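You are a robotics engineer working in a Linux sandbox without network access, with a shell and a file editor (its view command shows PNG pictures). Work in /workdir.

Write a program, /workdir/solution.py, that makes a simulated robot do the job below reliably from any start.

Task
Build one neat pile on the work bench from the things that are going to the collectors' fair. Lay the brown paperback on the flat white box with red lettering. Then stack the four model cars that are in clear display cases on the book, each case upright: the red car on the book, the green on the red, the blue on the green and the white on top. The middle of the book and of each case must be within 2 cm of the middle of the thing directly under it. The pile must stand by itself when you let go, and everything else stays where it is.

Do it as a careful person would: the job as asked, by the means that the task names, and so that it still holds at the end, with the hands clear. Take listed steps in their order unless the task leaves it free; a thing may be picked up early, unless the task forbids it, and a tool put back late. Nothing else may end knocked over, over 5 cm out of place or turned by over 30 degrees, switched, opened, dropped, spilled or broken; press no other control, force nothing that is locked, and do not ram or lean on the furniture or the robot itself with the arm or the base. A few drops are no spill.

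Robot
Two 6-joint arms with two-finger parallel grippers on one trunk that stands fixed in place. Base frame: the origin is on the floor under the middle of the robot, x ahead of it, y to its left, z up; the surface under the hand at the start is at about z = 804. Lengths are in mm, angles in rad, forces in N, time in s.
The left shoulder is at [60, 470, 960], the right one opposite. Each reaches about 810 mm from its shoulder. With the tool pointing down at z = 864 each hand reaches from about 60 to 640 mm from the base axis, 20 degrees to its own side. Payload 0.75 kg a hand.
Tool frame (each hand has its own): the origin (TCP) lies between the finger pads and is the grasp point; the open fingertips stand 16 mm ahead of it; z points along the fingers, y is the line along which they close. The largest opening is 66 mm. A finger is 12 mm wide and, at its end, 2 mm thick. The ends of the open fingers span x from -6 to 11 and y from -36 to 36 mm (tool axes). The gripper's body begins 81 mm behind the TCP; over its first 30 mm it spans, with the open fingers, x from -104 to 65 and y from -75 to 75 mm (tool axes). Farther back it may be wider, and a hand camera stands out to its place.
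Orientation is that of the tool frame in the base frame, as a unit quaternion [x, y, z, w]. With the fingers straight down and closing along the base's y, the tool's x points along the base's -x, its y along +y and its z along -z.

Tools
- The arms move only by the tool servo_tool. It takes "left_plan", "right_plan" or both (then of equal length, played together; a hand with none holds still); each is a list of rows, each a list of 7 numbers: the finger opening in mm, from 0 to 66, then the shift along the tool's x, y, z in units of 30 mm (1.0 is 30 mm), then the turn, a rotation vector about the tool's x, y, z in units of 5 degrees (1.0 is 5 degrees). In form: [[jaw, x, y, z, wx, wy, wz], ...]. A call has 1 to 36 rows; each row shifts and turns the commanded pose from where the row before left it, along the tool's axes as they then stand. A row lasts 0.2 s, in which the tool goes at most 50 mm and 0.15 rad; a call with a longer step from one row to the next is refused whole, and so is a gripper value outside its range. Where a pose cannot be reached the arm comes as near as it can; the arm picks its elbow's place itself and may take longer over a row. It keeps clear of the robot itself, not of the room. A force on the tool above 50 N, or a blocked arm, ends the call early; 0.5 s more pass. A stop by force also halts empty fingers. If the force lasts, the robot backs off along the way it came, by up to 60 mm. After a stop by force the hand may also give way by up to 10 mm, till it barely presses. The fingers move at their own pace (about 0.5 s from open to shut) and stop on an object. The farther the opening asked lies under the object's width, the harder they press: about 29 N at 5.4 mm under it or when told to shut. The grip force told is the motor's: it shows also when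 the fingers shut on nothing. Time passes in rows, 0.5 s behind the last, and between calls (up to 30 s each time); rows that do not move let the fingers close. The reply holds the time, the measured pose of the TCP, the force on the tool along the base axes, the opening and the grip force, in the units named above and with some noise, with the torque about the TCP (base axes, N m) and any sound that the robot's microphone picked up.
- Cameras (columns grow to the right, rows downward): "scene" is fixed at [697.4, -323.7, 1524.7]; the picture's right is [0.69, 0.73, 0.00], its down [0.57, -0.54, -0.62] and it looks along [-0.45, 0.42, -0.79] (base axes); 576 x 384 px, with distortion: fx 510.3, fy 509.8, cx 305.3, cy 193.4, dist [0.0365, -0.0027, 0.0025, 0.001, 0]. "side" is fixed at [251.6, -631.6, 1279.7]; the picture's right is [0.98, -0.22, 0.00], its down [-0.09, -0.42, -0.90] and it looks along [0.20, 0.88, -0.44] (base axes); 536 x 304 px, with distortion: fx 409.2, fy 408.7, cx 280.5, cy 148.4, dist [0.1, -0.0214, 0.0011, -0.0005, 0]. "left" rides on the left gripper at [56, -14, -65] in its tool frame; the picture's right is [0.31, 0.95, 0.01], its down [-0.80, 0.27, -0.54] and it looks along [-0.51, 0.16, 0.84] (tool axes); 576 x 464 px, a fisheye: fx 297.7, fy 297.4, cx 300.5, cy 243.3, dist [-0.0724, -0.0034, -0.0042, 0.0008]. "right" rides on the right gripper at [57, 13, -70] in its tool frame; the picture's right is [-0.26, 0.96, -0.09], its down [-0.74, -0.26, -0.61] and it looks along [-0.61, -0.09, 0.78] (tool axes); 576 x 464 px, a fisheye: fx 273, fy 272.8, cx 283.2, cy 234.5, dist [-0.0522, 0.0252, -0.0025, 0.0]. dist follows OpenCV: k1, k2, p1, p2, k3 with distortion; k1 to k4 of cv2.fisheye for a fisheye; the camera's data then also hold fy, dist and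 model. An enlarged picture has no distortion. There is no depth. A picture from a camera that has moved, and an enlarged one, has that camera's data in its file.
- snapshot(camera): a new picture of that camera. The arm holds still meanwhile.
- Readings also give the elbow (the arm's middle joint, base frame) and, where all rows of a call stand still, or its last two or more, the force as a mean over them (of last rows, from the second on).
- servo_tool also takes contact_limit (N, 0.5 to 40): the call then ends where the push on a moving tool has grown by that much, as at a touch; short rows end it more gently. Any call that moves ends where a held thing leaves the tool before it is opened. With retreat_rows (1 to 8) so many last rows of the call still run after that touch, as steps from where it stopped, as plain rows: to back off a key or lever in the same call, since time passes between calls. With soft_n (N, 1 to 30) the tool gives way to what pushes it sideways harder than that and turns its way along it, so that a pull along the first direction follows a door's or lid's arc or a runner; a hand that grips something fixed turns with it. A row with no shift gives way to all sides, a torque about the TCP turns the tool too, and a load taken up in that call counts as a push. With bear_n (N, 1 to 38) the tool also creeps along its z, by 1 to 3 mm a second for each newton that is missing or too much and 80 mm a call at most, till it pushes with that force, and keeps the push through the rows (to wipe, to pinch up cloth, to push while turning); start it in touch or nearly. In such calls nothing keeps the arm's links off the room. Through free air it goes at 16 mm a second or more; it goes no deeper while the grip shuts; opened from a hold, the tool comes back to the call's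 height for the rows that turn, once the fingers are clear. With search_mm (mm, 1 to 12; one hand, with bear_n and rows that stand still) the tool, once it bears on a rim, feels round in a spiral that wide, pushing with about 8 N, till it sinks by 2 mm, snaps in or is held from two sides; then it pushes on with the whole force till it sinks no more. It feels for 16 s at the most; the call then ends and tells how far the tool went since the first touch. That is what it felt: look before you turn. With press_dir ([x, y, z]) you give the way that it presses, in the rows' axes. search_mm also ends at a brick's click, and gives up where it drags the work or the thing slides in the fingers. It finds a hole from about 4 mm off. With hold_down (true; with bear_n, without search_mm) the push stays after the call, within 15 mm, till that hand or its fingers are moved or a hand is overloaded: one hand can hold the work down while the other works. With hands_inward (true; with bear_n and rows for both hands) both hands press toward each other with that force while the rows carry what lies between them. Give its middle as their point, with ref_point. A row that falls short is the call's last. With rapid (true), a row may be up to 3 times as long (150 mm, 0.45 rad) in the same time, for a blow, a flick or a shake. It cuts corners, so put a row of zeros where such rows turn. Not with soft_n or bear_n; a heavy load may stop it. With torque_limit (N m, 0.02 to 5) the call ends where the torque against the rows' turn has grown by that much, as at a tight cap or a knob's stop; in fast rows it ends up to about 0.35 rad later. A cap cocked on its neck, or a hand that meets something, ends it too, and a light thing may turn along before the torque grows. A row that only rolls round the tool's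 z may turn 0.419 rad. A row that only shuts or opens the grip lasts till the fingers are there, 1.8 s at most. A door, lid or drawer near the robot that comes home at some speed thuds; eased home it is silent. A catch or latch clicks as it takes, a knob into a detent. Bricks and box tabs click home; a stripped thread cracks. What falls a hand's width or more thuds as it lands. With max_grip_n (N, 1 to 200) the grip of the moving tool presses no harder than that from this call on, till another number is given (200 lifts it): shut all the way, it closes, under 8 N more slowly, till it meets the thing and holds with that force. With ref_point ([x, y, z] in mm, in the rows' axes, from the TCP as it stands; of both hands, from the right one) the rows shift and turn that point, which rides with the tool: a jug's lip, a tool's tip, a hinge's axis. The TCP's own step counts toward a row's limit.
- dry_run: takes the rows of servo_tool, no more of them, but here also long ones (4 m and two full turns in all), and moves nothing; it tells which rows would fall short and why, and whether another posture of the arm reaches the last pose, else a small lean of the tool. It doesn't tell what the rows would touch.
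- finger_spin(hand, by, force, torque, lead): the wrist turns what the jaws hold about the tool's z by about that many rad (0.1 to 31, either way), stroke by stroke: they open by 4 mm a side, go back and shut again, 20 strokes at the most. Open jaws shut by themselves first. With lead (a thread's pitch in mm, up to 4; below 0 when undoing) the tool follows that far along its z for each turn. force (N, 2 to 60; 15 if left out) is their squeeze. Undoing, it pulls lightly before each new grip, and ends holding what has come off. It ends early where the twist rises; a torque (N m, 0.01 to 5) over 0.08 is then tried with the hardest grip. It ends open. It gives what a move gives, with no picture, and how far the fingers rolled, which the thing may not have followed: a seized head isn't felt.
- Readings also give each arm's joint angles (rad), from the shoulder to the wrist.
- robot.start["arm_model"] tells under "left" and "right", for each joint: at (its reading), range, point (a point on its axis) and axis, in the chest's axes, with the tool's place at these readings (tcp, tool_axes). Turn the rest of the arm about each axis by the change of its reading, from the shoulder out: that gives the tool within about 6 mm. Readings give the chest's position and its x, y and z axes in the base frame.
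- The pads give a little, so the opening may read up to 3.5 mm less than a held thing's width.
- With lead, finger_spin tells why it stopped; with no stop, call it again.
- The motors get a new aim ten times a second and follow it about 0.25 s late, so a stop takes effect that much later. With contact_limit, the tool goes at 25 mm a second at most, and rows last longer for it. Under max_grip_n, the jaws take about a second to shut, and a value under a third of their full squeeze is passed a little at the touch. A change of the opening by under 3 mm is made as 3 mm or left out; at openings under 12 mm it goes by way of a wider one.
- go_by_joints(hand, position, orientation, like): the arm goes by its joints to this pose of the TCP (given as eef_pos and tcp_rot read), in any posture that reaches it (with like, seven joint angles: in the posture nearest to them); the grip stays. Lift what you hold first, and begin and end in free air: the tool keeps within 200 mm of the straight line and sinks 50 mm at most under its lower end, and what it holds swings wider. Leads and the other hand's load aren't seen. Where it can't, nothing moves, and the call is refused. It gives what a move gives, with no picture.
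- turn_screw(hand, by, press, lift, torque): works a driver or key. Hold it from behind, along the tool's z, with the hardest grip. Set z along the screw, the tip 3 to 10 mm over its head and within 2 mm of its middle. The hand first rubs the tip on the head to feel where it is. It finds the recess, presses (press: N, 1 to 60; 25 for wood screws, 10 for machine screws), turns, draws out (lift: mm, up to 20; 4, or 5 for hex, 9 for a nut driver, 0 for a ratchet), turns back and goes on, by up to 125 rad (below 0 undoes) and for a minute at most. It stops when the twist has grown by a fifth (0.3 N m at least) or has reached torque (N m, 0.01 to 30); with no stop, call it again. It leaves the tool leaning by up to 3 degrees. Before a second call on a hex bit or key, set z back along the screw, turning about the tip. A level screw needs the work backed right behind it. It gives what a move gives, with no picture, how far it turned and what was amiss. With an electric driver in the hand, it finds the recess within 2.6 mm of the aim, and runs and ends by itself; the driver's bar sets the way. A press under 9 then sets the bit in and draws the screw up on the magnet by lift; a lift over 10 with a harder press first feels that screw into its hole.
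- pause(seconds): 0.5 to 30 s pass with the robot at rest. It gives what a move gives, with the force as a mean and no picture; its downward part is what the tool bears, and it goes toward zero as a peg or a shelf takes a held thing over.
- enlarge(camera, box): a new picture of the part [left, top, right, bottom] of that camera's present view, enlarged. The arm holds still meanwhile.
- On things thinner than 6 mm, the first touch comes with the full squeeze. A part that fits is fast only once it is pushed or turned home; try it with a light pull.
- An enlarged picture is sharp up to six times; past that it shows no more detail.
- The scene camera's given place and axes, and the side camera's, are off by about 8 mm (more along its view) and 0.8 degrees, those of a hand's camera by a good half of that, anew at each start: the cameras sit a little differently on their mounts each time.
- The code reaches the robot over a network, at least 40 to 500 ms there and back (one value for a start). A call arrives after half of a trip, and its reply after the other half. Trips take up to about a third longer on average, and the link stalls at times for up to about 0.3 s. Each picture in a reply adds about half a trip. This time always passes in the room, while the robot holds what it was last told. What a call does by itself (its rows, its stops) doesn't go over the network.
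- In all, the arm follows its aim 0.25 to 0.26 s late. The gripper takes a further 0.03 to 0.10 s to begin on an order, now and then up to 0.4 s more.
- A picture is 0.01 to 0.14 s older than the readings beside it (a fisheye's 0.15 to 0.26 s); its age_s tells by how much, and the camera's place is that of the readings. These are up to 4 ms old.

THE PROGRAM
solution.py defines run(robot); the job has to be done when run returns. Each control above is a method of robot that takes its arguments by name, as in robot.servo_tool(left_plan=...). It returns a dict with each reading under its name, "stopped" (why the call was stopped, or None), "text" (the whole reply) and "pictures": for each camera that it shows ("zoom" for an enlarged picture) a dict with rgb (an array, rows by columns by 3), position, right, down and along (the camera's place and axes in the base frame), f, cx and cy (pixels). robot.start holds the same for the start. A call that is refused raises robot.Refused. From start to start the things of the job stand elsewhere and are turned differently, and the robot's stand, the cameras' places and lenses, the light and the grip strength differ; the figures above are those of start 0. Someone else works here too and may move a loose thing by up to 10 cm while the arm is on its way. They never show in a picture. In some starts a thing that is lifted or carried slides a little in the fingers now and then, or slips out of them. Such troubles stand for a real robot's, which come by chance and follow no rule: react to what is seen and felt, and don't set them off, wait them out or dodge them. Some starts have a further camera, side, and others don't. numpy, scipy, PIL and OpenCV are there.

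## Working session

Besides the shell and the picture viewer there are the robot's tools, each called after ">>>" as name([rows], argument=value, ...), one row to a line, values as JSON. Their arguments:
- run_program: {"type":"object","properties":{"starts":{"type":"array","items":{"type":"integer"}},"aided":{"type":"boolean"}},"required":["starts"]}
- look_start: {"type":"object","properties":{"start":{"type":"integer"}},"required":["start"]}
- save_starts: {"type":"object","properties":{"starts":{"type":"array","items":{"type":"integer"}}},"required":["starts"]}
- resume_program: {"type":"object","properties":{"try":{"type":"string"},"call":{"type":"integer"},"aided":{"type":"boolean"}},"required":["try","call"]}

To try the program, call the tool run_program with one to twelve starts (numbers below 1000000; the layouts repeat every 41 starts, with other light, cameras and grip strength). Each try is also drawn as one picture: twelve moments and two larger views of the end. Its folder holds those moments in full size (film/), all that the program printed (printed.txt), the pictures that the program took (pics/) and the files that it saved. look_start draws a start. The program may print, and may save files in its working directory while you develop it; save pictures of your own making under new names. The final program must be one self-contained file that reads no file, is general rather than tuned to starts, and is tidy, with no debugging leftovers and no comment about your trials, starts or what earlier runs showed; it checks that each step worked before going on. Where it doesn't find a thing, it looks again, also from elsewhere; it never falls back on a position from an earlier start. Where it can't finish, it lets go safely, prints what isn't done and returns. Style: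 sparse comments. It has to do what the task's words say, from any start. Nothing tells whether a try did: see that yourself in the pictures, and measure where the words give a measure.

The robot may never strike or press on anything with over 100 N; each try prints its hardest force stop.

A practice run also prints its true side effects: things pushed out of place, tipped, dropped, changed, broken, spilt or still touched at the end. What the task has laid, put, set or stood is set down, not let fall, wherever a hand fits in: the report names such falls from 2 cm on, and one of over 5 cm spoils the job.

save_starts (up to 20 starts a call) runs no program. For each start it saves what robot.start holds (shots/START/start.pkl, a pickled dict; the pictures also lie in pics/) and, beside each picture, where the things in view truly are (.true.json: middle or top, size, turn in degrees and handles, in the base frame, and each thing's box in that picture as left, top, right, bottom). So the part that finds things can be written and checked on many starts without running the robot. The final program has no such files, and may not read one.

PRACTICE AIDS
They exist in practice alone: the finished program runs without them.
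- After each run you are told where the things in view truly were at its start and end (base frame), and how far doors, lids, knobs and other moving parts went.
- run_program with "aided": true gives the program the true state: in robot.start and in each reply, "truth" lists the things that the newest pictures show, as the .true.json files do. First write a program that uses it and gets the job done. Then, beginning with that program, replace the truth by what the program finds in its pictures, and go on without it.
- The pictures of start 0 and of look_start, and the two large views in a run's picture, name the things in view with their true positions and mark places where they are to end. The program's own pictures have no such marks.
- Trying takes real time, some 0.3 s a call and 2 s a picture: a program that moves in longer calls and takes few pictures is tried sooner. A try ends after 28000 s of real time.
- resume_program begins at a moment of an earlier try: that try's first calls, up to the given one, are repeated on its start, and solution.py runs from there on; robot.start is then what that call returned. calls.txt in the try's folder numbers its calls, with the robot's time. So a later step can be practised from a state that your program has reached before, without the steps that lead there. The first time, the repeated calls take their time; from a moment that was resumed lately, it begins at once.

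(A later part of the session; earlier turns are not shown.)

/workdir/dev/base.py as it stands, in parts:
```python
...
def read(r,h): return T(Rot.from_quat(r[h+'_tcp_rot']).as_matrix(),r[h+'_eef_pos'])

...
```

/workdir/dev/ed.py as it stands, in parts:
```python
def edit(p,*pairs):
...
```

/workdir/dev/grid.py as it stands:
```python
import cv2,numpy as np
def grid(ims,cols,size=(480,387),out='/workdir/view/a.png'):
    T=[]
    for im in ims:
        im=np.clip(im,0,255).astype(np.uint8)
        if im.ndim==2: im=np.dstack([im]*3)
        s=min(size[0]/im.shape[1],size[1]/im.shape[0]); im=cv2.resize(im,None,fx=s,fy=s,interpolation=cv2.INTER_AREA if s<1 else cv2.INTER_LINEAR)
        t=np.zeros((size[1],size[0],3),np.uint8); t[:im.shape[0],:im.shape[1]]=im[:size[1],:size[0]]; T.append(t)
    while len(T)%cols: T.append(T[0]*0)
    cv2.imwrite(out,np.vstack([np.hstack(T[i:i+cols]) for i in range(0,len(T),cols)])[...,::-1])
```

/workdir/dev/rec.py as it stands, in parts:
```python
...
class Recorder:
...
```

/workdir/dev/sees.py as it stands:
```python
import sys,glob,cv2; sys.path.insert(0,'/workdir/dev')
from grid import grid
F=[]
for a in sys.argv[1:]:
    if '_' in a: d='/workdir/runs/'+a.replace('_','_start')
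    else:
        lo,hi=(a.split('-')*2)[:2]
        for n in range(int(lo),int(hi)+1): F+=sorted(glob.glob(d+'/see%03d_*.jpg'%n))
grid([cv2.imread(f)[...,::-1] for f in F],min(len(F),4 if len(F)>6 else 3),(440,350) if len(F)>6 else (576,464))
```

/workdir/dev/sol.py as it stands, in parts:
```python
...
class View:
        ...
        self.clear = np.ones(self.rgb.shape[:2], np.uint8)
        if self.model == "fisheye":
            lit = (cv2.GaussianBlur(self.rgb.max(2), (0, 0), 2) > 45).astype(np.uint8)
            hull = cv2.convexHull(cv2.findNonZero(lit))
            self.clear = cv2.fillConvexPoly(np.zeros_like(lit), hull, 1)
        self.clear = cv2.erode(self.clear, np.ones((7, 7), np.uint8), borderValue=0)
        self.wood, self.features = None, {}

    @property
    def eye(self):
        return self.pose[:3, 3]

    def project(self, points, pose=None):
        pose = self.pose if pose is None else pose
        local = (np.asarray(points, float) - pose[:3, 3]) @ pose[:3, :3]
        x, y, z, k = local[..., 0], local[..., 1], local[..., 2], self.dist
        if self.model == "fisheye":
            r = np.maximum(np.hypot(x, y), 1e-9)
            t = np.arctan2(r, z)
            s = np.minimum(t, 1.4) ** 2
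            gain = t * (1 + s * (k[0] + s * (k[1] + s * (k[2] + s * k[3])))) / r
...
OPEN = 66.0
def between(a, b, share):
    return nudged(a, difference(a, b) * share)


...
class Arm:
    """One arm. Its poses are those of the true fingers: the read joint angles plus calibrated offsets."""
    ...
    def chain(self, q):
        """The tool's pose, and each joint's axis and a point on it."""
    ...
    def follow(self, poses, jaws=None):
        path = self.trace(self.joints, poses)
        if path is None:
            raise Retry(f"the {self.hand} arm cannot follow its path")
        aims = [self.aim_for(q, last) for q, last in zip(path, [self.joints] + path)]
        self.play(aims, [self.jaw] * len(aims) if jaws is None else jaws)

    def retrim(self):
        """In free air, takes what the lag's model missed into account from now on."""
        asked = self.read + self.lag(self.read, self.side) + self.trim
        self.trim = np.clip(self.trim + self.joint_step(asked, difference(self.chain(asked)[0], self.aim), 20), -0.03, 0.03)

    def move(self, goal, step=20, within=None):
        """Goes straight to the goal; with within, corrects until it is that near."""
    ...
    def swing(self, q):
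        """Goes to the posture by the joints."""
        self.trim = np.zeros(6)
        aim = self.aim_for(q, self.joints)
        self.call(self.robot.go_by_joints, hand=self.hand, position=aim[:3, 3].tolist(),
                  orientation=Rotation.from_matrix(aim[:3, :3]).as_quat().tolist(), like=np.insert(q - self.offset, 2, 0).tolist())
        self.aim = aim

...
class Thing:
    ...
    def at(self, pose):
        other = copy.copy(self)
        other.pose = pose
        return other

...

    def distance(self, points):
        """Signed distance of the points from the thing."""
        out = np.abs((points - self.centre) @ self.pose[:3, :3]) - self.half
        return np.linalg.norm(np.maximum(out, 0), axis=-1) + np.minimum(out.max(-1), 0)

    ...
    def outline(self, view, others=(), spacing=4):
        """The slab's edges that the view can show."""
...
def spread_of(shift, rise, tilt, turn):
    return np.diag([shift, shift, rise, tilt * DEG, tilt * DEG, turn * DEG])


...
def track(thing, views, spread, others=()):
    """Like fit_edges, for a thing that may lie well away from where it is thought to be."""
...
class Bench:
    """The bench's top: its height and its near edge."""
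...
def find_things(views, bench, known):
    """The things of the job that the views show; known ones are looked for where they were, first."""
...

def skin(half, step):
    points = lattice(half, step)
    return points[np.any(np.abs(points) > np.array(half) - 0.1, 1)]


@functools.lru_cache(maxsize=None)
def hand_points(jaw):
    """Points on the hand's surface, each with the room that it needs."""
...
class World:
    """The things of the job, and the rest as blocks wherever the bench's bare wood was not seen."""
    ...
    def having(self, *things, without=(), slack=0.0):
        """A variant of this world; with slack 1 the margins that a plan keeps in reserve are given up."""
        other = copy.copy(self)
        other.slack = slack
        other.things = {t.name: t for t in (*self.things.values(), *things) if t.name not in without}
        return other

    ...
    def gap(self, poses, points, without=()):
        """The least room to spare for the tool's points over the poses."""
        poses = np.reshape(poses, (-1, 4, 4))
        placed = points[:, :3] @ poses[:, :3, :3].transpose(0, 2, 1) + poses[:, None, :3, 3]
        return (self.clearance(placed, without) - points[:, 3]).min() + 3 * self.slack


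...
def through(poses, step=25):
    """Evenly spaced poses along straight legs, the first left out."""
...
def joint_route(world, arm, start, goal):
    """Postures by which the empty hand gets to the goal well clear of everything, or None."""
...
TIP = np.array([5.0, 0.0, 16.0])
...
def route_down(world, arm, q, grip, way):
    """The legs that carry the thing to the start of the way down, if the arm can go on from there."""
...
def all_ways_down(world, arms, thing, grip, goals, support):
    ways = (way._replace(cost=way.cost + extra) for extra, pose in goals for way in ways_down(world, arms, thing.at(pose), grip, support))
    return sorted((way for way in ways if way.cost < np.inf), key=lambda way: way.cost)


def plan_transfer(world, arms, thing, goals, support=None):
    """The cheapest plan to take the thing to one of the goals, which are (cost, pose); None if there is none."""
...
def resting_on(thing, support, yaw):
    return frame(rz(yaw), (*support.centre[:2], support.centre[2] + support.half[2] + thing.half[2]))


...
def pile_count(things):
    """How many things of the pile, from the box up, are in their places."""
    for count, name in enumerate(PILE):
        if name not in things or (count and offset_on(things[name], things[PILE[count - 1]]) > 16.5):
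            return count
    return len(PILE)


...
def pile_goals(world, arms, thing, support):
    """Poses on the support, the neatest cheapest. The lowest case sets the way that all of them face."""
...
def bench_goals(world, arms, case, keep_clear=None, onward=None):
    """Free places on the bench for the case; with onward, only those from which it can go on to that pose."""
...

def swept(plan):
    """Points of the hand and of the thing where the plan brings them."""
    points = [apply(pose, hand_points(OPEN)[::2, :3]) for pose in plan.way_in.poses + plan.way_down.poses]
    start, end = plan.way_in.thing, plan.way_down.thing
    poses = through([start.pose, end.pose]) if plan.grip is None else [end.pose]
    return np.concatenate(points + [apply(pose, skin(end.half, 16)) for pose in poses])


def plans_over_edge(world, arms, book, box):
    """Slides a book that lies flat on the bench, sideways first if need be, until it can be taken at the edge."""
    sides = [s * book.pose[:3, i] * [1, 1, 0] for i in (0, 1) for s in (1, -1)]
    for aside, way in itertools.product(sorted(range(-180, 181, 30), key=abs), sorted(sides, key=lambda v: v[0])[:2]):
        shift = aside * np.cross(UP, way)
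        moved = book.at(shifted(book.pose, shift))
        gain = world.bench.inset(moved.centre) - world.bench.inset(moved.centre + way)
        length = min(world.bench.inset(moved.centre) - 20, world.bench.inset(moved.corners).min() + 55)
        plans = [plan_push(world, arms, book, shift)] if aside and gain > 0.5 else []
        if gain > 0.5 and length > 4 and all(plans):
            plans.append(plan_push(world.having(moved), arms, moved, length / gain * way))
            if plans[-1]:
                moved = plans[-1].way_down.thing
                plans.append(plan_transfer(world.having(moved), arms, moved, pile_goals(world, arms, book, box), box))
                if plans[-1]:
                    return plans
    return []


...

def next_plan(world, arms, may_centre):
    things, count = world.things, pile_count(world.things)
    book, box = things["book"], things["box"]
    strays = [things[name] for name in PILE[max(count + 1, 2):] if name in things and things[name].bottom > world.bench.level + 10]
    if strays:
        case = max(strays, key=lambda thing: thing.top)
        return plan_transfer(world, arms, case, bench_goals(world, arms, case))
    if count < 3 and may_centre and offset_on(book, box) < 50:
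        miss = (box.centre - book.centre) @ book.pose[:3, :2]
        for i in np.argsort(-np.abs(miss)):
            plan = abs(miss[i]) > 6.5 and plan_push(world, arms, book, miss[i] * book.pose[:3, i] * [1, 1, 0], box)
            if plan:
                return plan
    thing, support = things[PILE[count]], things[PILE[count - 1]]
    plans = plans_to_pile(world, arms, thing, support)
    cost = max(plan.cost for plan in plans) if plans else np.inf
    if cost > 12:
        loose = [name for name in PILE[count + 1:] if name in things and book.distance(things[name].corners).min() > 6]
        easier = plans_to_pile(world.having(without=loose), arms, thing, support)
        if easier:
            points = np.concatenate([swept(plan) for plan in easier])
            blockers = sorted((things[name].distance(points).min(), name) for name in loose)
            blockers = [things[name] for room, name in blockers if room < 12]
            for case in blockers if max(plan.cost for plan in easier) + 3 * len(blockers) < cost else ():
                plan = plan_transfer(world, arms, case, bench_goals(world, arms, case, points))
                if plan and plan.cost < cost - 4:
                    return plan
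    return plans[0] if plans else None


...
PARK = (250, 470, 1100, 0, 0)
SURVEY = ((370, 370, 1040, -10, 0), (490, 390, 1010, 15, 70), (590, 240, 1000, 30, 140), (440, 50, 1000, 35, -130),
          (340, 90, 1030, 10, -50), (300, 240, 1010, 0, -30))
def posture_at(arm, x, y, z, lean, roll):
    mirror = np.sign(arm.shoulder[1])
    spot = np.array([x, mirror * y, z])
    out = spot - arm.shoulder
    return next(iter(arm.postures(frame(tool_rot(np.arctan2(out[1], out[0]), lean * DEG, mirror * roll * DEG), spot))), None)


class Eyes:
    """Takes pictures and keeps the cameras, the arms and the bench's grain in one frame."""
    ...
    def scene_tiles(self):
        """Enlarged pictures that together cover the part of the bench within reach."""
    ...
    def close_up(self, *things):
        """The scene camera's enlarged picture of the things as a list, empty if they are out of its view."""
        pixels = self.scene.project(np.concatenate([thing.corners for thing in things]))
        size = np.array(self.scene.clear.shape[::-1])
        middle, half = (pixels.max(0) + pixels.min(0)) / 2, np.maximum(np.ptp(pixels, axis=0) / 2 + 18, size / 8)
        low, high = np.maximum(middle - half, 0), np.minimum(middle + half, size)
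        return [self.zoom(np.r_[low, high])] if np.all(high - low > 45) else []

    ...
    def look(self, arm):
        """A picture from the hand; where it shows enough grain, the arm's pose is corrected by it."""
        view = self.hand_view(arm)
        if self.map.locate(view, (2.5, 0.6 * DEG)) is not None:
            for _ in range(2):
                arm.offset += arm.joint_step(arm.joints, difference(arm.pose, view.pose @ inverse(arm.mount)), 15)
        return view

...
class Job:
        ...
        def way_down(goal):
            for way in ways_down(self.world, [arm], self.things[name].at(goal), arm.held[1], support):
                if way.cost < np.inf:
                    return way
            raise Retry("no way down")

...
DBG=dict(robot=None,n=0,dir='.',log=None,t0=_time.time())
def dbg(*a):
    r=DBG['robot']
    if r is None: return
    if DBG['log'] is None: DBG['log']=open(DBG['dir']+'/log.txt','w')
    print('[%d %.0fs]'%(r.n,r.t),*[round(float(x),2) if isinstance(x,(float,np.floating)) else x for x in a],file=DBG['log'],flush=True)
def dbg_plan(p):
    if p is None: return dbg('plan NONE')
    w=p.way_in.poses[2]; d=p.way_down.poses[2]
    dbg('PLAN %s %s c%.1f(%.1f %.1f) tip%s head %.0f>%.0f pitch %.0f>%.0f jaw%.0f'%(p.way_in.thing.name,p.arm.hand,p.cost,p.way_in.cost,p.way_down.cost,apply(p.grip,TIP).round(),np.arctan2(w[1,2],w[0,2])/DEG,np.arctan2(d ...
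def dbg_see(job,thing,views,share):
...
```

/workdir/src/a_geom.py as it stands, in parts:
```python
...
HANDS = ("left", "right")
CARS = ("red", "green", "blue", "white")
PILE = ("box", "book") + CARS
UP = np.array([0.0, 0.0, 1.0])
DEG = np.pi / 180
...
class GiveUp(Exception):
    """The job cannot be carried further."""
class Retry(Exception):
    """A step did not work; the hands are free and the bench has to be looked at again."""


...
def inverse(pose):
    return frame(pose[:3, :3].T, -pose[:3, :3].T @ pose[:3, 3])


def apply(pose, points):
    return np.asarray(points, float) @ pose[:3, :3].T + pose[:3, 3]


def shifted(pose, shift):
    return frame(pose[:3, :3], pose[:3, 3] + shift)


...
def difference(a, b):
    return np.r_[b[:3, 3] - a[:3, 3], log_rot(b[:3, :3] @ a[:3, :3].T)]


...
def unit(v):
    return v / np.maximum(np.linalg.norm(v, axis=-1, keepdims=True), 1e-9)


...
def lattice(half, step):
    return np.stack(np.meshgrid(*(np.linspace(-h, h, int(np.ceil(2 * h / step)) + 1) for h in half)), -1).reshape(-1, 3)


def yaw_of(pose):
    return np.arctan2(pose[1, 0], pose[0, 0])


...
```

```bash
cd /workdir && python - <<'E'
import sys; sys.path.insert(0,'dev')
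from ed import edit
edit('g_plan.py',
("def next_plan(",'''def hemmed_in(world, arms, book):
    """A case that could hardly be taken any more with the book there and the pile grown on it, or None."""
    world, below = world.having(book), book
    for case in [world.things[name] for name in CARS if name in world.things]:
        if book.distance(case.centre) < 130:
            plan = plan_transfer(world, arms, case, bench_goals(world, arms, case))
            if not plan or plan.cost - plan.way_down.cost > 8:
                return case
        below = case.at(resting_on(case, below, yaw_of(book.pose)))
        world = world.having(below)
    return None


def next_plan('''),
("    return plans[0] if plans else None\n",'''    case = hemmed_in(world, arms, plans[-1].way_down.thing) if plans and thing is book else None
    if case and case.name in loose:
        return plan_transfer(world, arms, case, bench_goals(world, arms, case, swept(plans))) or plans[0]
    return plans[0] if plans else None
'''),
("    if cost > 12:\n        loose = [name for name in PILE[count + 1:] if name in things and book.distance(things[name].corners).min() > 6]\n",
 "    loose = [name for name in PILE[count + 1:] if name in things and book.distance(skin(things[name].half, 8) @ things[name].pose[:3, :3].T + things[name].centre).min() > 4]\n    if cost > 12:\n"),
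("points = np.concatenate([swept(plan) for plan in easier])","points = swept(easier)"),
("def swept(plan):","def plans_over_edge",'''def swept(plans):
    """Points of the hand and of the things where the plans bring them."""
    points = []
    for plan in plans:
        start, end = plan.way_in.thing, plan.way_down.thing
        points += [apply(pose, hand_points(OPEN)[::2, :3]) for pose in plan.way_in.poses + plan.way_down.poses]
        points += [end.at(pose).surface for pose in (through([start.pose, end.pose]) if plan.grip is None else [end.pose])]
    return np.concatenate(points)


'''),
("skin(things[name].half, 8) @ things[name].pose[:3, :3].T + things[name].centre","things[name].surface"),
)
edit('e_things.py',('''    def distance(self, points):''','''    @property
    def surface(self):
        return apply(self.pose, skin(self.half, 10))

    def distance(self, points):'''))
edit('f_world.py',("def skin(half","@functools",""))
edit('a_geom.py',("def yaw_of(",'''def skin(half, step):
    points = lattice(half, step)
    return points[np.any(np.abs(points) > np.array(half) - 0.1, 1)]


def yaw_of('''),("A step did not work; the hands are free and the bench has to be looked at again.","A step did not work; the hand has to back off and the bench to be looked at again."))
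E
cat > src/i_job.py <<'E'
# ---------------------------------------------------------------- the job

class Job:
    def __init__(self, robot):
        self.arms = [Arm(robot, hand) for hand in HANDS]
        self.eyes = Eyes(robot, self.arms)
        self.world, self.errand, self.pushes = None, None, 0

    @property
    def things(self):
        return self.world.things

    def travel(self, arm, posture):
        if np.abs(arm.joints - posture).max() < 0.05:
            return
        route = joint_route(self.world, arm, arm.joints, posture)
        if route is None:
            raise Retry(f"no free way for the {arm.hand} arm")
        arm.offset, arm.way_out = arm.calibrated.copy(), []
        for q in route:
            for part in np.linspace(arm.joints, q, int(np.abs(q - arm.joints).max() / 1.1) + 2)[1:]:
                arm.swing(part)

    def park(self, but=None):
        for arm in self.arms:
            if arm is not but and not arm.held:
                self.travel(arm, posture_at(arm, *PARK))

    def first_survey(self):
        views = self.eyes.first_survey()
        bench = Bench(views, self.eyes.map)
        self.world = World(bench, find_things(views, bench, {}), views)

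    def survey(self, twist):
        """Looks at the whole bench again, with the hands turned by twist and high enough to clear the pile."""
        self.park()
        views = self.eyes.scene_tiles()
        busy = [point for arm in self.arms if arm.held for point in (*arm.chain(arm.joints)[2], self.things[arm.held[0]].centre)]
        for arm in self.arms:
            for x, y, z, lean, roll in SURVEY if not arm.held else ():
                for rise in range(0, 161, 40):
                    q = posture_at(arm, x - rise / 4, y, z + rise, lean, roll + twist)
                    if (q is not None and all(np.linalg.norm((arm.chain(q)[0][:3, 3] - point)[:2]) > 330 for point in busy)
                            and self.world.gap(arm.chain(q)[0], hand_points(OPEN)) > 45 and joint_route(self.world, arm, arm.joints, q)):
                        self.travel(arm, q)
                        views.append(self.eyes.look(arm))
                        break
            self.park()
        held = {arm.held[0]: self.things[arm.held[0]] for arm in self.arms if arm.held}
        self.world = World(self.world.bench, {**find_things(views, self.world.bench, self.things), **held}, views)
        dbg("survey", *[f"{n} {t.centre}" for n, t in self.things.items()])  # dbg

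    def see(self, name, views, spread, needed=True):
        """Updates the thing's pose from the views; unless it is needed, it may be out of sight."""
        old, others = self.things[name], list(self.things.values())
        if not needed and sum(len(old.outline(view, others).points) for view in views) < 40:
            return old
        thing, share = track(old, views, spread, others)
        dbg_see(self, thing, views, share)  # dbg
        if share < (0.45 if needed else 0.3):
            raise Retry(f"the {name} is not where it should be")
        self.things[name] = thing
        return thing

    def check_hold(self, arm):
        """Brings the held thing's pose up to date, after feeling that it is still between the fingers."""
        name, grip = arm.held
        thing = self.things[name].at(arm.pose @ inverse(grip))
        if not -5 < arm.width - 2 * thing.half[np.argmax(np.abs(grip[:3, 1]))] < 4:
            raise Retry(f"the {name} is not properly held")
        self.things[name] = thing
        return thing

    def see_held(self, arm, views):
        """Finds how the thing now sits in the fingers."""
        thing, tool = self.check_hold(arm), arm.pose
        turns = tool[:3, :3] * np.array([1, 8, 1] if thing.cased else [3, 8, 2]) * DEG
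        spread = np.block([[tool[:3, :3] * [5, 1, 5], np.cross(turns.T, thing.centre - apply(tool, TIP)).T], [np.zeros((3, 3)), turns]])
        try:
            arm.held = thing.name, inverse(self.see(thing.name, views, spread).pose) @ tool
        except Retry:
            dbg("not seen in hand")  # dbg
            pass

    def feel_to(self, arm, goal, stages):
        """Goes to the goal in stages, and no farther than the first that the hand falls short of."""
        start = arm.pose
        way = unit(goal[:3, 3] - start[:3, 3])
        for share in stages:
            stage = between(start, goal, share)
            arm.move(stage, 6)
            dbg("feel", difference(arm.pose, stage)[:3])  # dbg
            if difference(arm.pose, stage)[:3] @ way > 6:
                raise Retry("the fingers met something")

    def approach(self, plan):
        """Brings the hand to the ready pose, following the thing by sight; returns the way's poses as they are now."""
        arm, thing = plan.arm, plan.way_in.thing
        poses = inverse(thing.pose) @ np.array(plan.way_in.poses)
        free = 0.0 if thing.cased else 1.0
        self.park(but=arm)
        self.travel(arm, plan.posture)
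        thing = self.see(thing.name, [self.eyes.look(arm)] + self.eyes.close_up(thing), spread_of(4, 0.3 + free, free, 3))
        arm.jaw, arm.way_out = plan.way_in.jaw, [arm.pose]
        arm.move(thing.pose @ poses[1], 15, 2.5)
        thing = self.see(thing.name, [self.eyes.look(arm)], spread_of(3, 0.3 + 2.5 * free, free, 2))
        if np.abs(thing.corners - plan.way_in.thing.corners).max() > 12:
            raise Retry(f"the {thing.name} has moved")
        arm.move(thing.pose @ poses[1], 6, 1.3)
        return thing.pose @ poses

    def pick(self, plan):
        arm, name = plan.arm, plan.way_in.thing.name
        hover, ready, inside, shut, raised = self.approach(plan)
        thing = self.things[name]
        arm.way_out = [ready, hover]
        self.feel_to(arm, inside, (0.6, 1))
        self.see(name, [self.eyes.look(arm)], spread_of(3, 1, 0.5, 2), needed=False)
        if thing.cased:
            arm.grip(0)
            arm.held = name, inverse(self.things[name].pose) @ arm.pose
            self.check_hold(arm)
        else:
            arm.follow([between(inside, shut, t) for t in np.linspace(0.1, 1, 8)], np.linspace(60, 10, 8))
            arm.grip(0)
            arm.held = name, plan.grip
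        dbg("grip", arm.width)  # dbg
        self.errand, arm.way_out = plan, [raised]
        arm.move(raised, 9)
        dbg("lifted", arm.width)  # dbg
        self.see_held(arm, [self.eyes.look(arm)] + self.eyes.close_up(self.check_hold(arm)))

    def push(self, plan):
        arm = plan.arm
        hover, ready, end, out, away = self.approach(plan)
        book = self.things["book"]
        self.pushes += book.bottom > self.world.bench.level + 10
        arm.way_out = [ready, hover]
        self.feel_to(arm, end, np.linspace(0, 1, int(np.linalg.norm(difference(ready, end)[:3]) / 30) + 2)[1:])
        book = self.things["book"] = book.at(shifted(book.pose, plan.way_down.thing.centre - plan.way_in.thing.centre))
        arm.way_out = [out, away]
        arm.move(out, 6)
        arm.move(away, 15)
        arm.way_out = []
        views = [self.eyes.look(arm)] + self.eyes.close_up(book)
        self.see("book", views, spread_of(6, 1, 0.5, 4))
        self.see("box", views, spread_of(4, 0.3, 0, 2), needed=False)

    def carry(self, arm, legs):
        poses = through([arm.pose] + legs, 2)
        steps = np.linspace(0, 1, int(len(poses) / 7) + 3)[1:]
        arm.follow([poses[int(round(t * (len(poses) - 1)))] for t in steps * steps * (3 - 2 * steps)])

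    def places_for(self, thing):
        """(goals, support) for the held thing, from the planned place down to any that will do."""
        planned, count = self.errand.way_down.thing, pile_count(self.things)
        if planned.bottom < self.world.bench.level + 10:
            yield [(0, planned.pose)], None
        elif count >= PILE.index(thing.name):
            support = self.things[PILE[PILE.index(thing.name) - 1]]
            yield [(0, resting_on(thing, support, yaw_of(support.pose) + self.turn))], support
            yield pile_goals(self.world, self.arms, thing, support), support
        if thing.cased:
            yield bench_goals(self.world, self.arms, thing), None

    def deliver(self, arm):
        thing, world = self.check_hold(arm), self.world.having(slack=1)
        for goals, support in self.places_for(thing):
            for way in all_ways_down(world, [arm], thing, arm.held[1], goals, support):
                legs = route_down(world, arm, arm.joints, arm.held[1], way)
                if legs:
                    start, arm.way_out = arm.pose, []
                    self.carry(arm, legs)
                    arm.way_out = legs[::-1] + [start]
                    return self.set_down(arm, way, support)
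        raise GiveUp(f"there is no place for the {thing.name}")

    def set_down(self, arm, way, support):
        name, goal = way.thing.name, way.thing.pose
        views = [self.eyes.look(arm)] + self.eyes.close_up(support or way.thing, self.check_hold(arm))
        self.see_held(arm, views)
        if support:
            support = self.see(support.name, views, spread_of(3, 0.5, 0, 2), needed=False)
            goal = resting_on(way.thing, support, yaw_of(goal))
        ways = all_ways_down(self.world.having(slack=2), [arm], way.thing, arm.held[1], [(0, goal)], support)
        if not ways:
            raise Retry(f"the {name} cannot be set down as it sits in the fingers")
        _, down, released, out, away = ways[0].poses
        arm.retrim()
        arm.move(shifted(down, 10 * UP), 8, 1.5)
        arm.move(shifted(down, -3 * UP), 3)
        dbg("down", difference(down, arm.pose)[:3])  # dbg
        if way.thing.cased:
            arm.grip(OPEN)
        else:
            arm.follow([between(down, released, t) for t in np.linspace(0.1, 1, 10)], np.linspace(26, OPEN, 10))
            arm.move(released, 4, 1.5)
        arm.held, arm.way_out, self.things[name] = None, [out, away], ways[0].thing
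        arm.move(out, 7)
        arm.move(away, 15)
        arm.way_out = []
        views = [self.eyes.look(arm)] + self.eyes.close_up(support or way.thing, way.thing)
        self.see(name, views, spread_of(5, 1.5, 0.5, 4))
        if support:
            self.see(support.name, views, spread_of(3, 0.3, 0, 2), needed=False)

    def back_off(self):
        for arm in self.arms:
            try:
                if arm.held:
                    self.check_hold(arm)
            except Retry:
                arm.held = None
            try:
                if not arm.held and arm.jaw < 15:
                    arm.grip(OPEN)
                for pose in arm.way_out:
                    arm.move(pose, 12)
                if arm.held:
                    self.check_hold(arm)
            except Retry as trouble:
                dbg("back off:", trouble)  # dbg
                pass
            arm.way_out = []

    def step(self):
        """Does the next thing that has to be done; returns whether the pile is finished."""
        missing = [name for name in PILE if name not in self.things]
        if missing:
            raise Retry("not found: " + ", ".join(missing))
        for arm in self.arms:
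            if arm.held:
                self.deliver(arm)
                return False
        if pile_count(self.things) == len(PILE):
            self.park()
            views = self.eyes.close_up(*self.things.values())
            for name in PILE[1:]:
                self.see(name, views, spread_of(2, 0.5, 0, 2), needed=False)
            return pile_count(self.things) == len(PILE)
        plan = next_plan(self.world, self.arms, self.pushes < 3)
        dbg_plan(plan)  # dbg
        if plan is None:
            raise Retry(f"no way to move the {PILE[pile_count(self.things)]}")
        if plan.grip is None:
            self.push(plan)
        else:
            self.turn = yaw_of(plan.way_down.thing.pose) - yaw_of(self.things[PILE[pile_count(self.things) - 1]].pose)
            self.pick(plan)
        return False

    def work(self):
        self.first_survey()
        troubles, stale = 0, False
        for _ in range(80):
            try:
                if stale:
                    self.survey((0, 25, -25)[troubles % 3])
                stale = False
                if self.step():
                    return
            except Retry as trouble:
                dbg("RETRY", trouble)  # dbg
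                print(trouble)  # dbg
                troubles, stale = troubles + 1, True
                self.back_off()
                if troubles > 4:
                    raise GiveUp(str(trouble)) from None


def run(robot):
    try:
        Job(robot).work()
    except (Retry, GiveUp) as trouble:
        print("Not done:", trouble)
E
python - <<'E'
p='/workdir/dev/dbg.py'; s=open(p).read()
s=s.replace("    w=p.way_in.poses[2]; d=","    if p.grip is None: return dbg('PUSH',p.arm.hand,p.cost,p.way_down.thing.centre-p.way_in.thing.centre)\n    w=p.way_in.poses[2]; d=")
open(p,'w').write(s)
E
cat > solution.py <<'E'
import sys; sys.path.insert(0,'/workdir/dev')
import sol
from rec import Recorder
def run(robot):
    robot=sol.DBG['robot']=Recorder(robot)
    sol.run(robot)
E
cp solution.py dev/stub.py; ./build.sh; export OMP_NUM_THREADS=1; python dev/t_plan.py 14
```

```text
14 box y83 blue r c0(0 0) [0 0] p90>90 z819 y0 6s | white r c2(2 0) [0 0] p90>90 j61 z819 y0 4s | book l c4(3 1) [63  0] p6>25 z837 y83 | red l c0(0 0) [1 0] p75>75 z871 y83 | green r c1(0 0) [3 0] p51>51 z918 y83 | blue r c0(0 0) [1 0] p75>75 z965 y83 | white r c0(0 0) [1 0] p75>75 z1012 y83
```

>>> run_program(starts=[33,5,11,40])

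```text
start 33: the program ran to its end; ended at 531 s after 323 calls; force stops 0; side effects: none; picture: runs/013_start33/film.png
truly, at the start (base frame, mm): paperback middle [548.0, 307.0, 862.0], turned -97.0 degrees; document box middle [357.0, 21.0, 819.0], turned -92.0 degrees; cased model car middle [532.0, 175.0, 828.0], turned -15.0 degrees; cased model car middle [541.0, 28.0, 828.0], turned 7.0 degrees; cased model car middle [349.0, -167.0, 828.0], turned -86.0 degrees; cased model car middle [514.0, -139.0, 828.0], turned -86.0 degrees; paint jar cap middle [606.0, -131.0, 844.0], turned -125.0 degrees; paint jar middle [606.0, -131.0, 821.0], turned -125.0 degrees; flat rechargeable battery middle [583.0, -246.0, 811.0], turned -32.0 degrees
truly, at the end (base frame, mm): paperback middle [356.0, 19.0, 845.0], turned 179.0 degrees; document box middle [357.0, 19.0, 819.0], turned -92.0 degrees; cased model car middle [359.0, 19.0, 879.0], turned 88.0 degrees; cased model car middle [360.0, 18.0, 926.0], turned -92.0 degrees; cased model car middle [360.0, 18.0, 973.0], turned -92.0 degrees; cased model car middle [361.0, 19.0, 1020.0], turned -92.0 degrees; parts box middle [548.0, 306.0, 828.0], turned -97.0 degrees; unsealed blister card middle [563.0, -676.0, 821.0], turned 173.0 degrees
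truly, parts that move: front wheels turns from 0 (shut) to 360 (open) degrees: -0 at the start, -0 to -0 on the way, -0 at the end; rear wheels turns from 0 (shut) to 360 (open) degrees: -0 at the start, -0 to -0 on the way, -0 at the end; front wheels turns from 0 (shut) to 360 (open) degrees: -0 at the start, -0 to -0 on the way, -0 at the end; rear wheels turns from 0 (shut) to 360 (open) degrees: -0 at the start, -0 to -0 on the way, -0 at the end; front wheels turns from 0 (shut) to 360 (open) degrees: -0 at the start, -0 to -0 on the way, -0 at the end; rear wheels turns from 0 (shut) to 360 (open) degrees: -0 at the start, -0 to -0 on the way, -0 at the end
the fingers met something

start 5: the program ran to its end; ended at 302 s after 228 calls; force stops 0; side effects: none; picture: runs/013_start5/film.png
truly, at the start (base frame, mm): paperback middle [567.0, 146.0, 871.0], turned 173.0 degrees; document box middle [362.0, 4.0, 823.0], turned -76.0 degrees; cased model car middle [607.0, 50.0, 832.0], turned -12.0 degrees; cased model car middle [500.0, -53.0, 832.0], turned -17.0 degrees; cased model car middle [317.0, -175.0, 832.0], turned -89.0 degrees; cased model car middle [529.0, -166.0, 832.0], turned -115.0 degrees; scrap sedan middle [684.0, 635.0, 819.0], turned -107.0 degrees; paint jar cap middle [616.0, -197.0, 848.0], turned -98.0 degrees; paint jar middle [616.0, -197.0, 825.0], turned -98.0 degrees
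truly, at the end (base frame, mm): paperback middle [360.0, 4.0, 849.0], turned 45.0 degrees; document box middle [363.0, 4.0, 823.0], turned -76.0 degrees; cased model car middle [361.0, 2.0, 883.0], turned -76.0 degrees; cased model car middle [360.0, 2.0, 930.0], turned 105.0 degrees; cased model car middle [361.0, 1.0, 977.0], turned -73.0 degrees; cased model car middle [363.0, -5.0, 1024.0], turned -73.0 degrees; resin window mould middle [518.0, -569.0, 815.0], turned -49.0 degrees; resin window mould middle [550.0, -464.0, 815.0], turned -65.0 degrees; parts box middle [519.0, 252.0, 835.0], turned -97.0 degrees
truly, parts that move: front wheels turns from 0 (shut) to 360 (open) degrees: -0 at the start, -0 to -0 on the way, -0 at the end; rear wheels turns from 0 (shut) to 360 (open) degrees: -0 at the start, -0 to -0 on the way, -0 at the end; front wheels turns from 0 (shut) to 360 (open) degrees: -0 at the start, -0 to -0 on the way, -0 at the end; front wheels turns from 0 (shut) to 360 (open) degrees: -0 at the start, -0 to -0 on the way, -0 at the end; rear wheels turns from 0 (shut) to 360 (open) degrees: -0 at the start, -0 to -0 on the way, -0 at the end; rear wheels turns from 0 (shut) to 360 (open) degrees: -0 at the start, -0 to -0 on the way, -0 at the end; battery contact spring slides from 0 (shut) to 2 (open) mm: -0 at the start, -0 to -0 on the way, -0 at the end; buffer switch turns from -12 (shut) to 12 (open) degrees: -12 at the start, -12 to -12 on the way, -12 at the end

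start 11: the program ran to its end; ended at 656 s after 471 calls; force stops 0; side effects: none; picture: runs/013_start11/film.png
truly, at the start (base frame, mm): paperback middle [453.0, 253.0, 846.0], turned 93.0 degrees; document box middle [339.0, 72.0, 816.0], turned 128.0 degrees; cased model car middle [540.0, 95.0, 824.0], turned -7.0 degrees; cased model car middle [501.0, -7.0, 824.0], turned 7.0 degrees; cased model car middle [395.0, -196.0, 824.0], turned -89.0 degrees; cased model car middle [562.0, -92.0, 824.0], turned -80.0 degrees; parts box middle [449.0, 344.0, 826.0], turned -87.0 degrees; paint jar cap middle [626.0, -30.0, 841.0], turned -53.0 degrees; paint jar middle [626.0, -30.0, 818.0], turned -53.0 degrees; flat rechargeable battery middle [641.0, -165.0, 808.0], turned -33.0 degrees; flat rechargeable battery middle [637.0, -238.0, 808.0], turned 4.0 degrees; dull van body shell middle [640.0, 212.0, 815.0], turned -155.0 degrees; flat rechargeable battery middle [638.0, -278.0, 808.0], turned 10.0 degrees; dull fastback body shell middle [609.0, 348.0, 809.0], turned -110.0 degrees; resin window mould middle [591.0, -370.0, 808.0], turned -79.0 degrees; rebuilt sedan middle [524.0, 457.0, 812.0], turned -108.0 degrees
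truly, at the end (base frame, mm): paperback middle [340.0, 69.0, 842.0], turned 38.0 degrees; document box middle [344.0, 73.0, 816.0], turned 128.0 degrees; cased model car middle [341.0, 70.0, 876.0], turned -52.0 degrees; cased model car middle [340.0, 72.0, 923.0], turned 128.0 degrees; cased model car middle [339.0, 73.0, 970.0], turned -53.0 degrees; cased model car middle [561.0, -92.0, 824.0], turned -76.0 degrees; parts box middle [449.0, 344.0, 826.0], turned -87.0 degrees; front wheels middle [517.0, 434.0, 818.0], turned to -0.0 degrees (shut 0.0, open 360.0); rebuilt sedan middle [524.0, 457.0, 812.0], turned -108.0 degrees; rear wheels middle [531.0, 479.0, 818.0], turned to -0.0 degrees (shut 0.0, open 360.0); resin window mould middle [545.0, -470.0, 808.0], turned -81.0 degrees; rear wheels middle [569.0, 551.0, 816.0], turned to -0.0 degrees (shut 0.0, open 360.0); rebuilt coupe middle [586.0, 536.0, 811.0], turned -42.0 degrees
truly, parts that move: rear wheels turns from 0 (shut) to 360 (open) degrees: -0 at the start, -0 to -0 on the way, -0 at the end; front wheels turns from 0 (shut) to 360 (open) degrees: -0 at the start, -0 to -0 on the way, -0 at the end; rear wheels turns from 0 (shut) to 360 (open) degrees: -0 at the start, -0 to -0 on the way, -0 at the end; rear wheels turns from 0 (shut) to 360 (open) degrees: -0 at the start, -0 to -0 on the way, -0 at the end; front wheels turns from 0 (shut) to 360 (open) degrees: -0 at the start, -0 to -0 on the way, -0 at the end; front wheels turns from 0 (shut) to 360 (open) degrees: -0 at the start, -0 to -0 on the way, -0 at the end; sealer switch turns from -12 (shut) to 12 (open) degrees: -12 at the start, -12 to -12 on the way, -12 at the end; battery contact spring slides from 0 (shut) to 2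 (open) mm: -0 at the start, -0 to -0 on the way, -0 at the end
the right arm stopped: stopped in row 11 (right hand): the held thing left the tool; the commanded pose is now the measured one
no way to move the white
no way to move the white
no way to move the white
no way to move the white
Not done: no way to move the white

start 40: the program ran to its end; ended at 514 s after 351 calls; force stops 0; side effects: book row paperback3 is still touched; book row paperback3 was dropped, not set down; picture: runs/013_start40/film.png
truly, at the start (base frame, mm): paperback middle [364.0, 267.0, 859.0], turned 1.0 degrees; document box middle [298.0, 90.0, 823.0], turned 121.0 degrees; cased model car middle [434.0, 189.0, 832.0], turned 6.0 degrees; cased model car middle [489.0, 16.0, 832.0], turned 14.0 degrees; cased model car middle [325.0, -158.0, 832.0], turned -90.0 degrees; cased model car middle [498.0, -207.0, 832.0], turned -99.0 degrees; parts box middle [413.0, 284.0, 835.0], turned -89.0 degrees; dull fastback body shell middle [559.0, 188.0, 817.0], turned -120.0 degrees; paint jar cap middle [605.0, -55.0, 849.0], turned -98.0 degrees; flat rechargeable battery middle [575.0, -204.0, 816.0], turned 17.0 degrees; paint jar cap middle [616.0, -147.0, 849.0], turned -57.0 degrees; paint jar middle [605.0, -55.0, 825.0], turned -98.0 degrees; paint jar middle [616.0, -147.0, 825.0], turned -57.0 degrees; dull van body shell middle [615.0, 75.0, 822.0], turned -93.0 degrees; flat rechargeable battery middle [588.0, -264.0, 816.0], turned -51.0 degrees
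truly, at the end (base frame, mm): paperback middle [235.0, 219.0, 838.0], turned 63.0 degrees; document box middle [299.0, 86.0, 823.0], turned 120.0 degrees; cased model car middle [462.0, 96.0, 832.0], turned 5.0 degrees; cased model car middle [489.0, 16.0, 832.0], turned 14.0 degrees; cased model car middle [325.0, -158.0, 832.0], turned -90.0 degrees; cased model car middle [498.0, -207.0, 832.0], turned -99.0 degrees; parts box middle [413.0, 284.0, 835.0], turned -89.0 degrees; dull fastback body shell middle [559.0, 188.0, 817.0], turned -120.0 degrees; rear wheels middle [548.0, 536.0, 824.0], turned to -0.0 degrees (shut 0.0, open 360.0); front wheels middle [556.0, 491.0, 824.0], turned to -0.0 degrees (shut 0.0, open 360.0); rebuilt coupe middle [552.0, 513.0, 818.0], turned -79.0 degrees; dull van body shell middle [615.0, 75.0, 822.0], turned -93.0 degrees; paint jar cap middle [605.0, -55.0, 849.0], turned -98.0 degrees; paint jar middle [605.0, -55.0, 825.0], turned -98.0 degrees; rear wheels middle [589.0, 436.0, 826.0], turned to -0.0 degrees (shut 0.0, open 360.0)
truly, parts that move: rear wheels turns from 0 (shut) to 360 (open) degrees: -0 at the start, -0 to -0 on the way, -0 at the end; front wheels turns from 0 (shut) to 360 (open) degrees: -0 at the start, -0 to -0 on the way, -0 at the end; rear wheels turns from 0 (shut) to 360 (open) degrees: -0 at the start, -0 to -0 on the way, -0 at the end; front wheels turns from 0 (shut) to 360 (open) degrees: -0 at the start, -0 to -0 on the way, -0 at the end; front wheels turns from 0 (shut) to 360 (open) degrees: -0 at the start, -0 to -0 on the way, -0 at the end; press lever turns from 0 (shut) to 85 (open) degrees: -0 at the start, -0 to -0 on the way, -0 at the end; buffer switch turns from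 -12 (shut) to 12 (open) degrees: -12 at the start, -12 to -12 on the way, -12 at the end; rear wheels turns from 0 (shut) to 360 (open) degrees: -0 at the start, -0 to -0 on the way, -0 at the end
the left arm stopped: stopped in row 11 (left hand): the held thing left the tool; the commanded pose is now the measured one
the red is not where it should be
the book is not where it should be
the book is not properly held
the book is not where it should be
Not done: the book is not where it should be
```

```bash
cd /workdir; cat > dev/lg.sh <<'E'
#!/bin/bash
# brief log: plans, retries and unusual sightings
for r in "$@"; do echo "== $r"; python - "$r" <<'P'
import sys,re
for l in open('/workdir/runs/'+sys.argv[1].replace('_','_start')+'/log.txt'):
    w=l.split(); N=lambda s:[abs(float(x)) for x in re.findall(r'-?\d+\.\d*',s)]
    if w[2].startswith('see#'):
        if float(w[5])>0.6 and max(N(l[l.index('moved'):l.index(' at ')]))<3.5: continue
    elif w[2] in('feel','down'):
        if max(N(l[l.index(w[2]):]))<3.6: continue
    elif w[2] in('grip','lifted'):
        if 21<float(w[3])<24 or 47.5<float(w[3])<51: continue
    elif w[2]=='survey': l=' '.join(w[:3]+[x for x in w[3:] if x.isalpha()])
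    print(re.sub(r'\[ +','[',re.sub(' +',' ',l.strip()))[:170])
P
done
E
chmod +x dev/lg.sh; dev/lg.sh 013_33 013_5 013_11 013_40; python dev/sees.py 013_40 3-4 6-12
```

```text
== 013_33
[46 71s] PLAN book left c3.2(0.7 2.0) tip[64. 30. 0.] head -82>-77 pitch 12>25 jaw66 [546.1 308.1 857.4] > [353.5 27. 840.5] 88
[85 148s] PUSH left 0.0 [-0.3 -8.3 0. ]
[102 176s] PLAN red left c0.0(0.0 0.0) tip[0. 0. -10.] head 165>-91 pitch 90>90 jaw66 [528.4 176.7 823. ] > [353.3 20.8 874.7] -91
[142 241s] PLAN green left c1.2(0.0 0.0) tip[3. 0. -10.] head 7>-92 pitch 51>51 jaw66 [537.4 29.4 823.1] > [354.8 20.7 921.9] -92
[156 263s] feel [-1.9 1.1 -5.8]
[157 265s] feel [-2.2 1.6 -6.2]
[157 265s] RETRY the fingers met something
[219 357s] survey red green blue white book box
[219 357s] PLAN green left c1.2(0.0 0.0) tip[3. 0. -10.] head 7>-92 pitch 51>51 jaw66 [537.3 29.2 823.2] > [354.6 20.7 921.9] -92
[255 416s] PLAN blue right c0.2(0.0 0.0) tip[1. 0. -10.] head 95>88 pitch 75>75 jaw66 [344.8 -165. 823.1] > [355.9 20. 968.4] 88
[287 469s] PLAN white right c0.6(0.0 0.0) tip[2. 0. -10.] head 94>88 pitch 62>62 jaw66 [509.7 -137.7 822.8] > [356.4 19.1 1016. ] 88
== 013_5
[44 52s] PLAN book left c9.7(0.1 8.6) tip[0. 35. 0.] head -6>14 pitch 11>31 jaw66 [570.4 151.9 870.9] > [350.1 3.2 849.6] 104
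[67 92s] see#4 book share 0.90 [73, 187] moved [-0.2 -0.5 -1.9] [-5.1 2.3 0. ] at [573.6 152.5 897.4]
[82 115s] PUSH left 0.0 [12.5 3.2 0. ]
[90 124s] see#10 book share 0.81 [101] moved [5.2 -1.4 -1. ] [1. -1.5 -0.5] at [358.8 1.5 848. ]
[97 132s] see#11 book share 0.75 [196, 223] moved [-7.2 1.5 0.6] [-0.6 1.1 1.6] at [364.2 6.2 848.6]
[97 132s] PLAN red left c1.2(0.0 0.0) tip[-3. 0. -10.] head -12>-74 pitch 51>51 jaw66 [611.1 55.8 831.7] > [364.2 6.2 883.1] 106
[130 174s] see#19 red share 0.91 [69, 51] moved [-0. -3.5 -0.3] [0.1 0.1 -0.5] at [364.5 3. 883.3]
[130 174s] PLAN green right c7.2(4.5 0.0) tip[-2. 0. 4.] head -17>105 pitch 62>62 jaw66 [504.8 -48.7 831.9] > [364.5 3. 930.3] -75
[162 216s] PLAN blue right c0.6(0.0 0.0) tip[2. 0. -10.] head 91>106 pitch 62>62 jaw66 [321.6 -172.5 831.9] > [363. 4.4 978.1] 106
[194 257s] PLAN white right c0.6(0.0 0.0) tip[2. 0. -10.] head 66>107 pitch 62>62 jaw66 [534.5 -161.6 831.5] > [364.1 3.5 1025.2] 107
== 013_11
[44 60s] PLAN book left c14.1(1.3 11.2) tip[3. -36. 0.] head -5>22 pitch 22>37 jaw66 [454.9 251.5 845.5] > [325.7 61.3 841.4] -53
[68 108s] see#5 book share 0.88 [76, 170] moved [4.2 1.5 -1.6] [-0.8 0.7 -1.9] at [334.4 64.6 905.9]
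[78 125s] see#7 book share 0.79 [182, 223] moved [5. -2.2 2.8] [-0. 0.3 -0.4] at [333.9 65.4 841.5]
[78 125s] PUSH left 0.0 [6. 4.5 0. ]
[93 144s] PLAN red left c0.2(0.0 0.0) tip[-1. 0. -10.] head -7>-53 pitch 75>75 jaw66 [539.5 92.2 823.8] > [340. 69.7 875.9] 127
[107 163s] feel [-0.7 0. -3.7]
[118 177s] see#15 red share 0.85 [68, 42] moved [-0. 0.7 -3.6] [-1. 0.2 -0.4] at [339.2 71.6 899.3]
[127 190s] PLAN green right c3.0(0.0 0.4) tip[2. 0. 4.] head 6>0 pitch 62>62 jaw66 [500.3 -9.1 823.9] > [438. -84. 823.7] 0
[161 236s] PLAN green right c2.5(1.2 0.0) tip[3. 0. -10.] head 0>127 pitch 51>51 jaw61 [439.4 -85.1 824. ] > [340.6 68.7 923.5] 127
[193 286s] PLAN blue right c2.0(0.0 0.0) tip[3. 0. -9.] head 90>127 pitch 41>41 jaw66 [391.5 -197.6 823.8] > [338.8 71.5 970.1] 127
[225 334s] PLAN white right c28.2(0.0 25.0) tip[3. 0. 4.] head 100>37 pitch 51>51 jaw66 [560. -94.6 823.7] > [338.7 72. 1017.1] 37
[238 356s] feel [2.8 1.7 3.6]
[243 364s] RETRY the right arm stopped: stopped in row 11 (right hand): the held thing left the tool; the commanded pose is now the measured one
[303 439s] survey white red blue green book box
[303 439s] plan NONE
[303 439s] RETRY no way to move the white
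[359 512s] survey white red blue green book box
[359 512s] plan NONE
[359 512s] RETRY no way to move the white
[415 584s] survey white red blue green book box
[415 584s] plan NONE
[415 584s] RETRY no way to move the white
[471 656s] survey white red blue green book box
[471 656s] plan NONE
[471 656s] RETRY no way to move the white
== 013_40
[46 64s] PLAN book left c5.2(0.5 3.0) tip[66. -38. 0.] head -104>-89 pitch 27>19 jaw66 [367.8 268. 859.7] > [301. 93.3 850.4] 121
[65 103s] see#4 book share 0.98 [119, 186] moved [-7.3 5.9 -5.5] [1.1 -2.1 -4.3] at [352.5 271.5 930.8]
[66 108s] RETRY the left arm stopped: stopped in row 11 (left hand): the held thing left the tool; the commanded pose is now the measured one
[127 186s] survey red white blue green box book
[127 186s] PLAN red left c8.5(0.9 0.0) tip[27. 0. 4.] head -174>-90 pitch 75>75 jaw66 [438. 190.7 832.8] > [466. 140. 832.8] 90
[135 203s] see#6 red share 0.00 [74] moved [0. 0. 0.] [0. 0. 0.] at [438.1 190.5 832.9]
[135 203s] RETRY the red is not where it should be
[196 283s] survey white blue red green box book
[196 283s] PLAN book right c5.2(0.1 4.7) tip[-62. 12. 0.] head 89>121 pitch 32>25 jaw66 [248.4 205.7 859.4] > [304.2 83.5 850.5] 121
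[201 296s] see#7 book share 0.36 [216, 226] moved [0.8 0.8 -0.2] [0.5 -0.1 -0.3] at [249.2 206.5 859.2]
[201 296s] RETRY the book is not where it should be
[261 374s] survey white blue red green box book
[261 374s] PLAN book right c3.3(0.1 3.2) tip[-61. 0. 0.] head 88>120 pitch 31>25 jaw66 [251.2 218.5 854.8] > [304.4 83.3 850.7] 120
[266 386s] see#8 book share 0.47 [175, 223] moved [0.8 -1. 0.4] [0.1 -0.5 -0.2] at [251.9 217.6 855.1]
[269 391s] see#9 book share 0.63 [152] moved [-5.2 -6.2 -1.7] [0.1 1.7 -2.5] at [246.8 211.3 853.4]
[274 400s] see#10 book share 0.45 [152] moved [-1.4 3.8 -1.9] [0.5 0. -2. ] at [245.4 215.1 851.5]
[276 404s] grip 0.0
[277 408s] lifted 0.0
[279 409s] RETRY the book is not properly held
[342 491s] survey white blue red green box book
[342 491s] PLAN book right c3.5(0.1 3.5) tip[-60. 0. 0.] head 88>120 pitch 31>25 jaw66 [253.1 220.7 854.6] > [305.5 81.4 850.7] 120
[347 504s] see#11 book share 0.46 [172, 220] moved [1.2 -0.6 0.6] [0.8 -0.6 -1. ] at [254.2 220.2 855.2]
[350 509s] see#12 book share 0.27 [66] moved [-0.6 -1.4 1. ] [-0.1 0.4 -1.2] at [253.7 218.8 856.2]
[350 509s] RETRY the book is not where it should be
```

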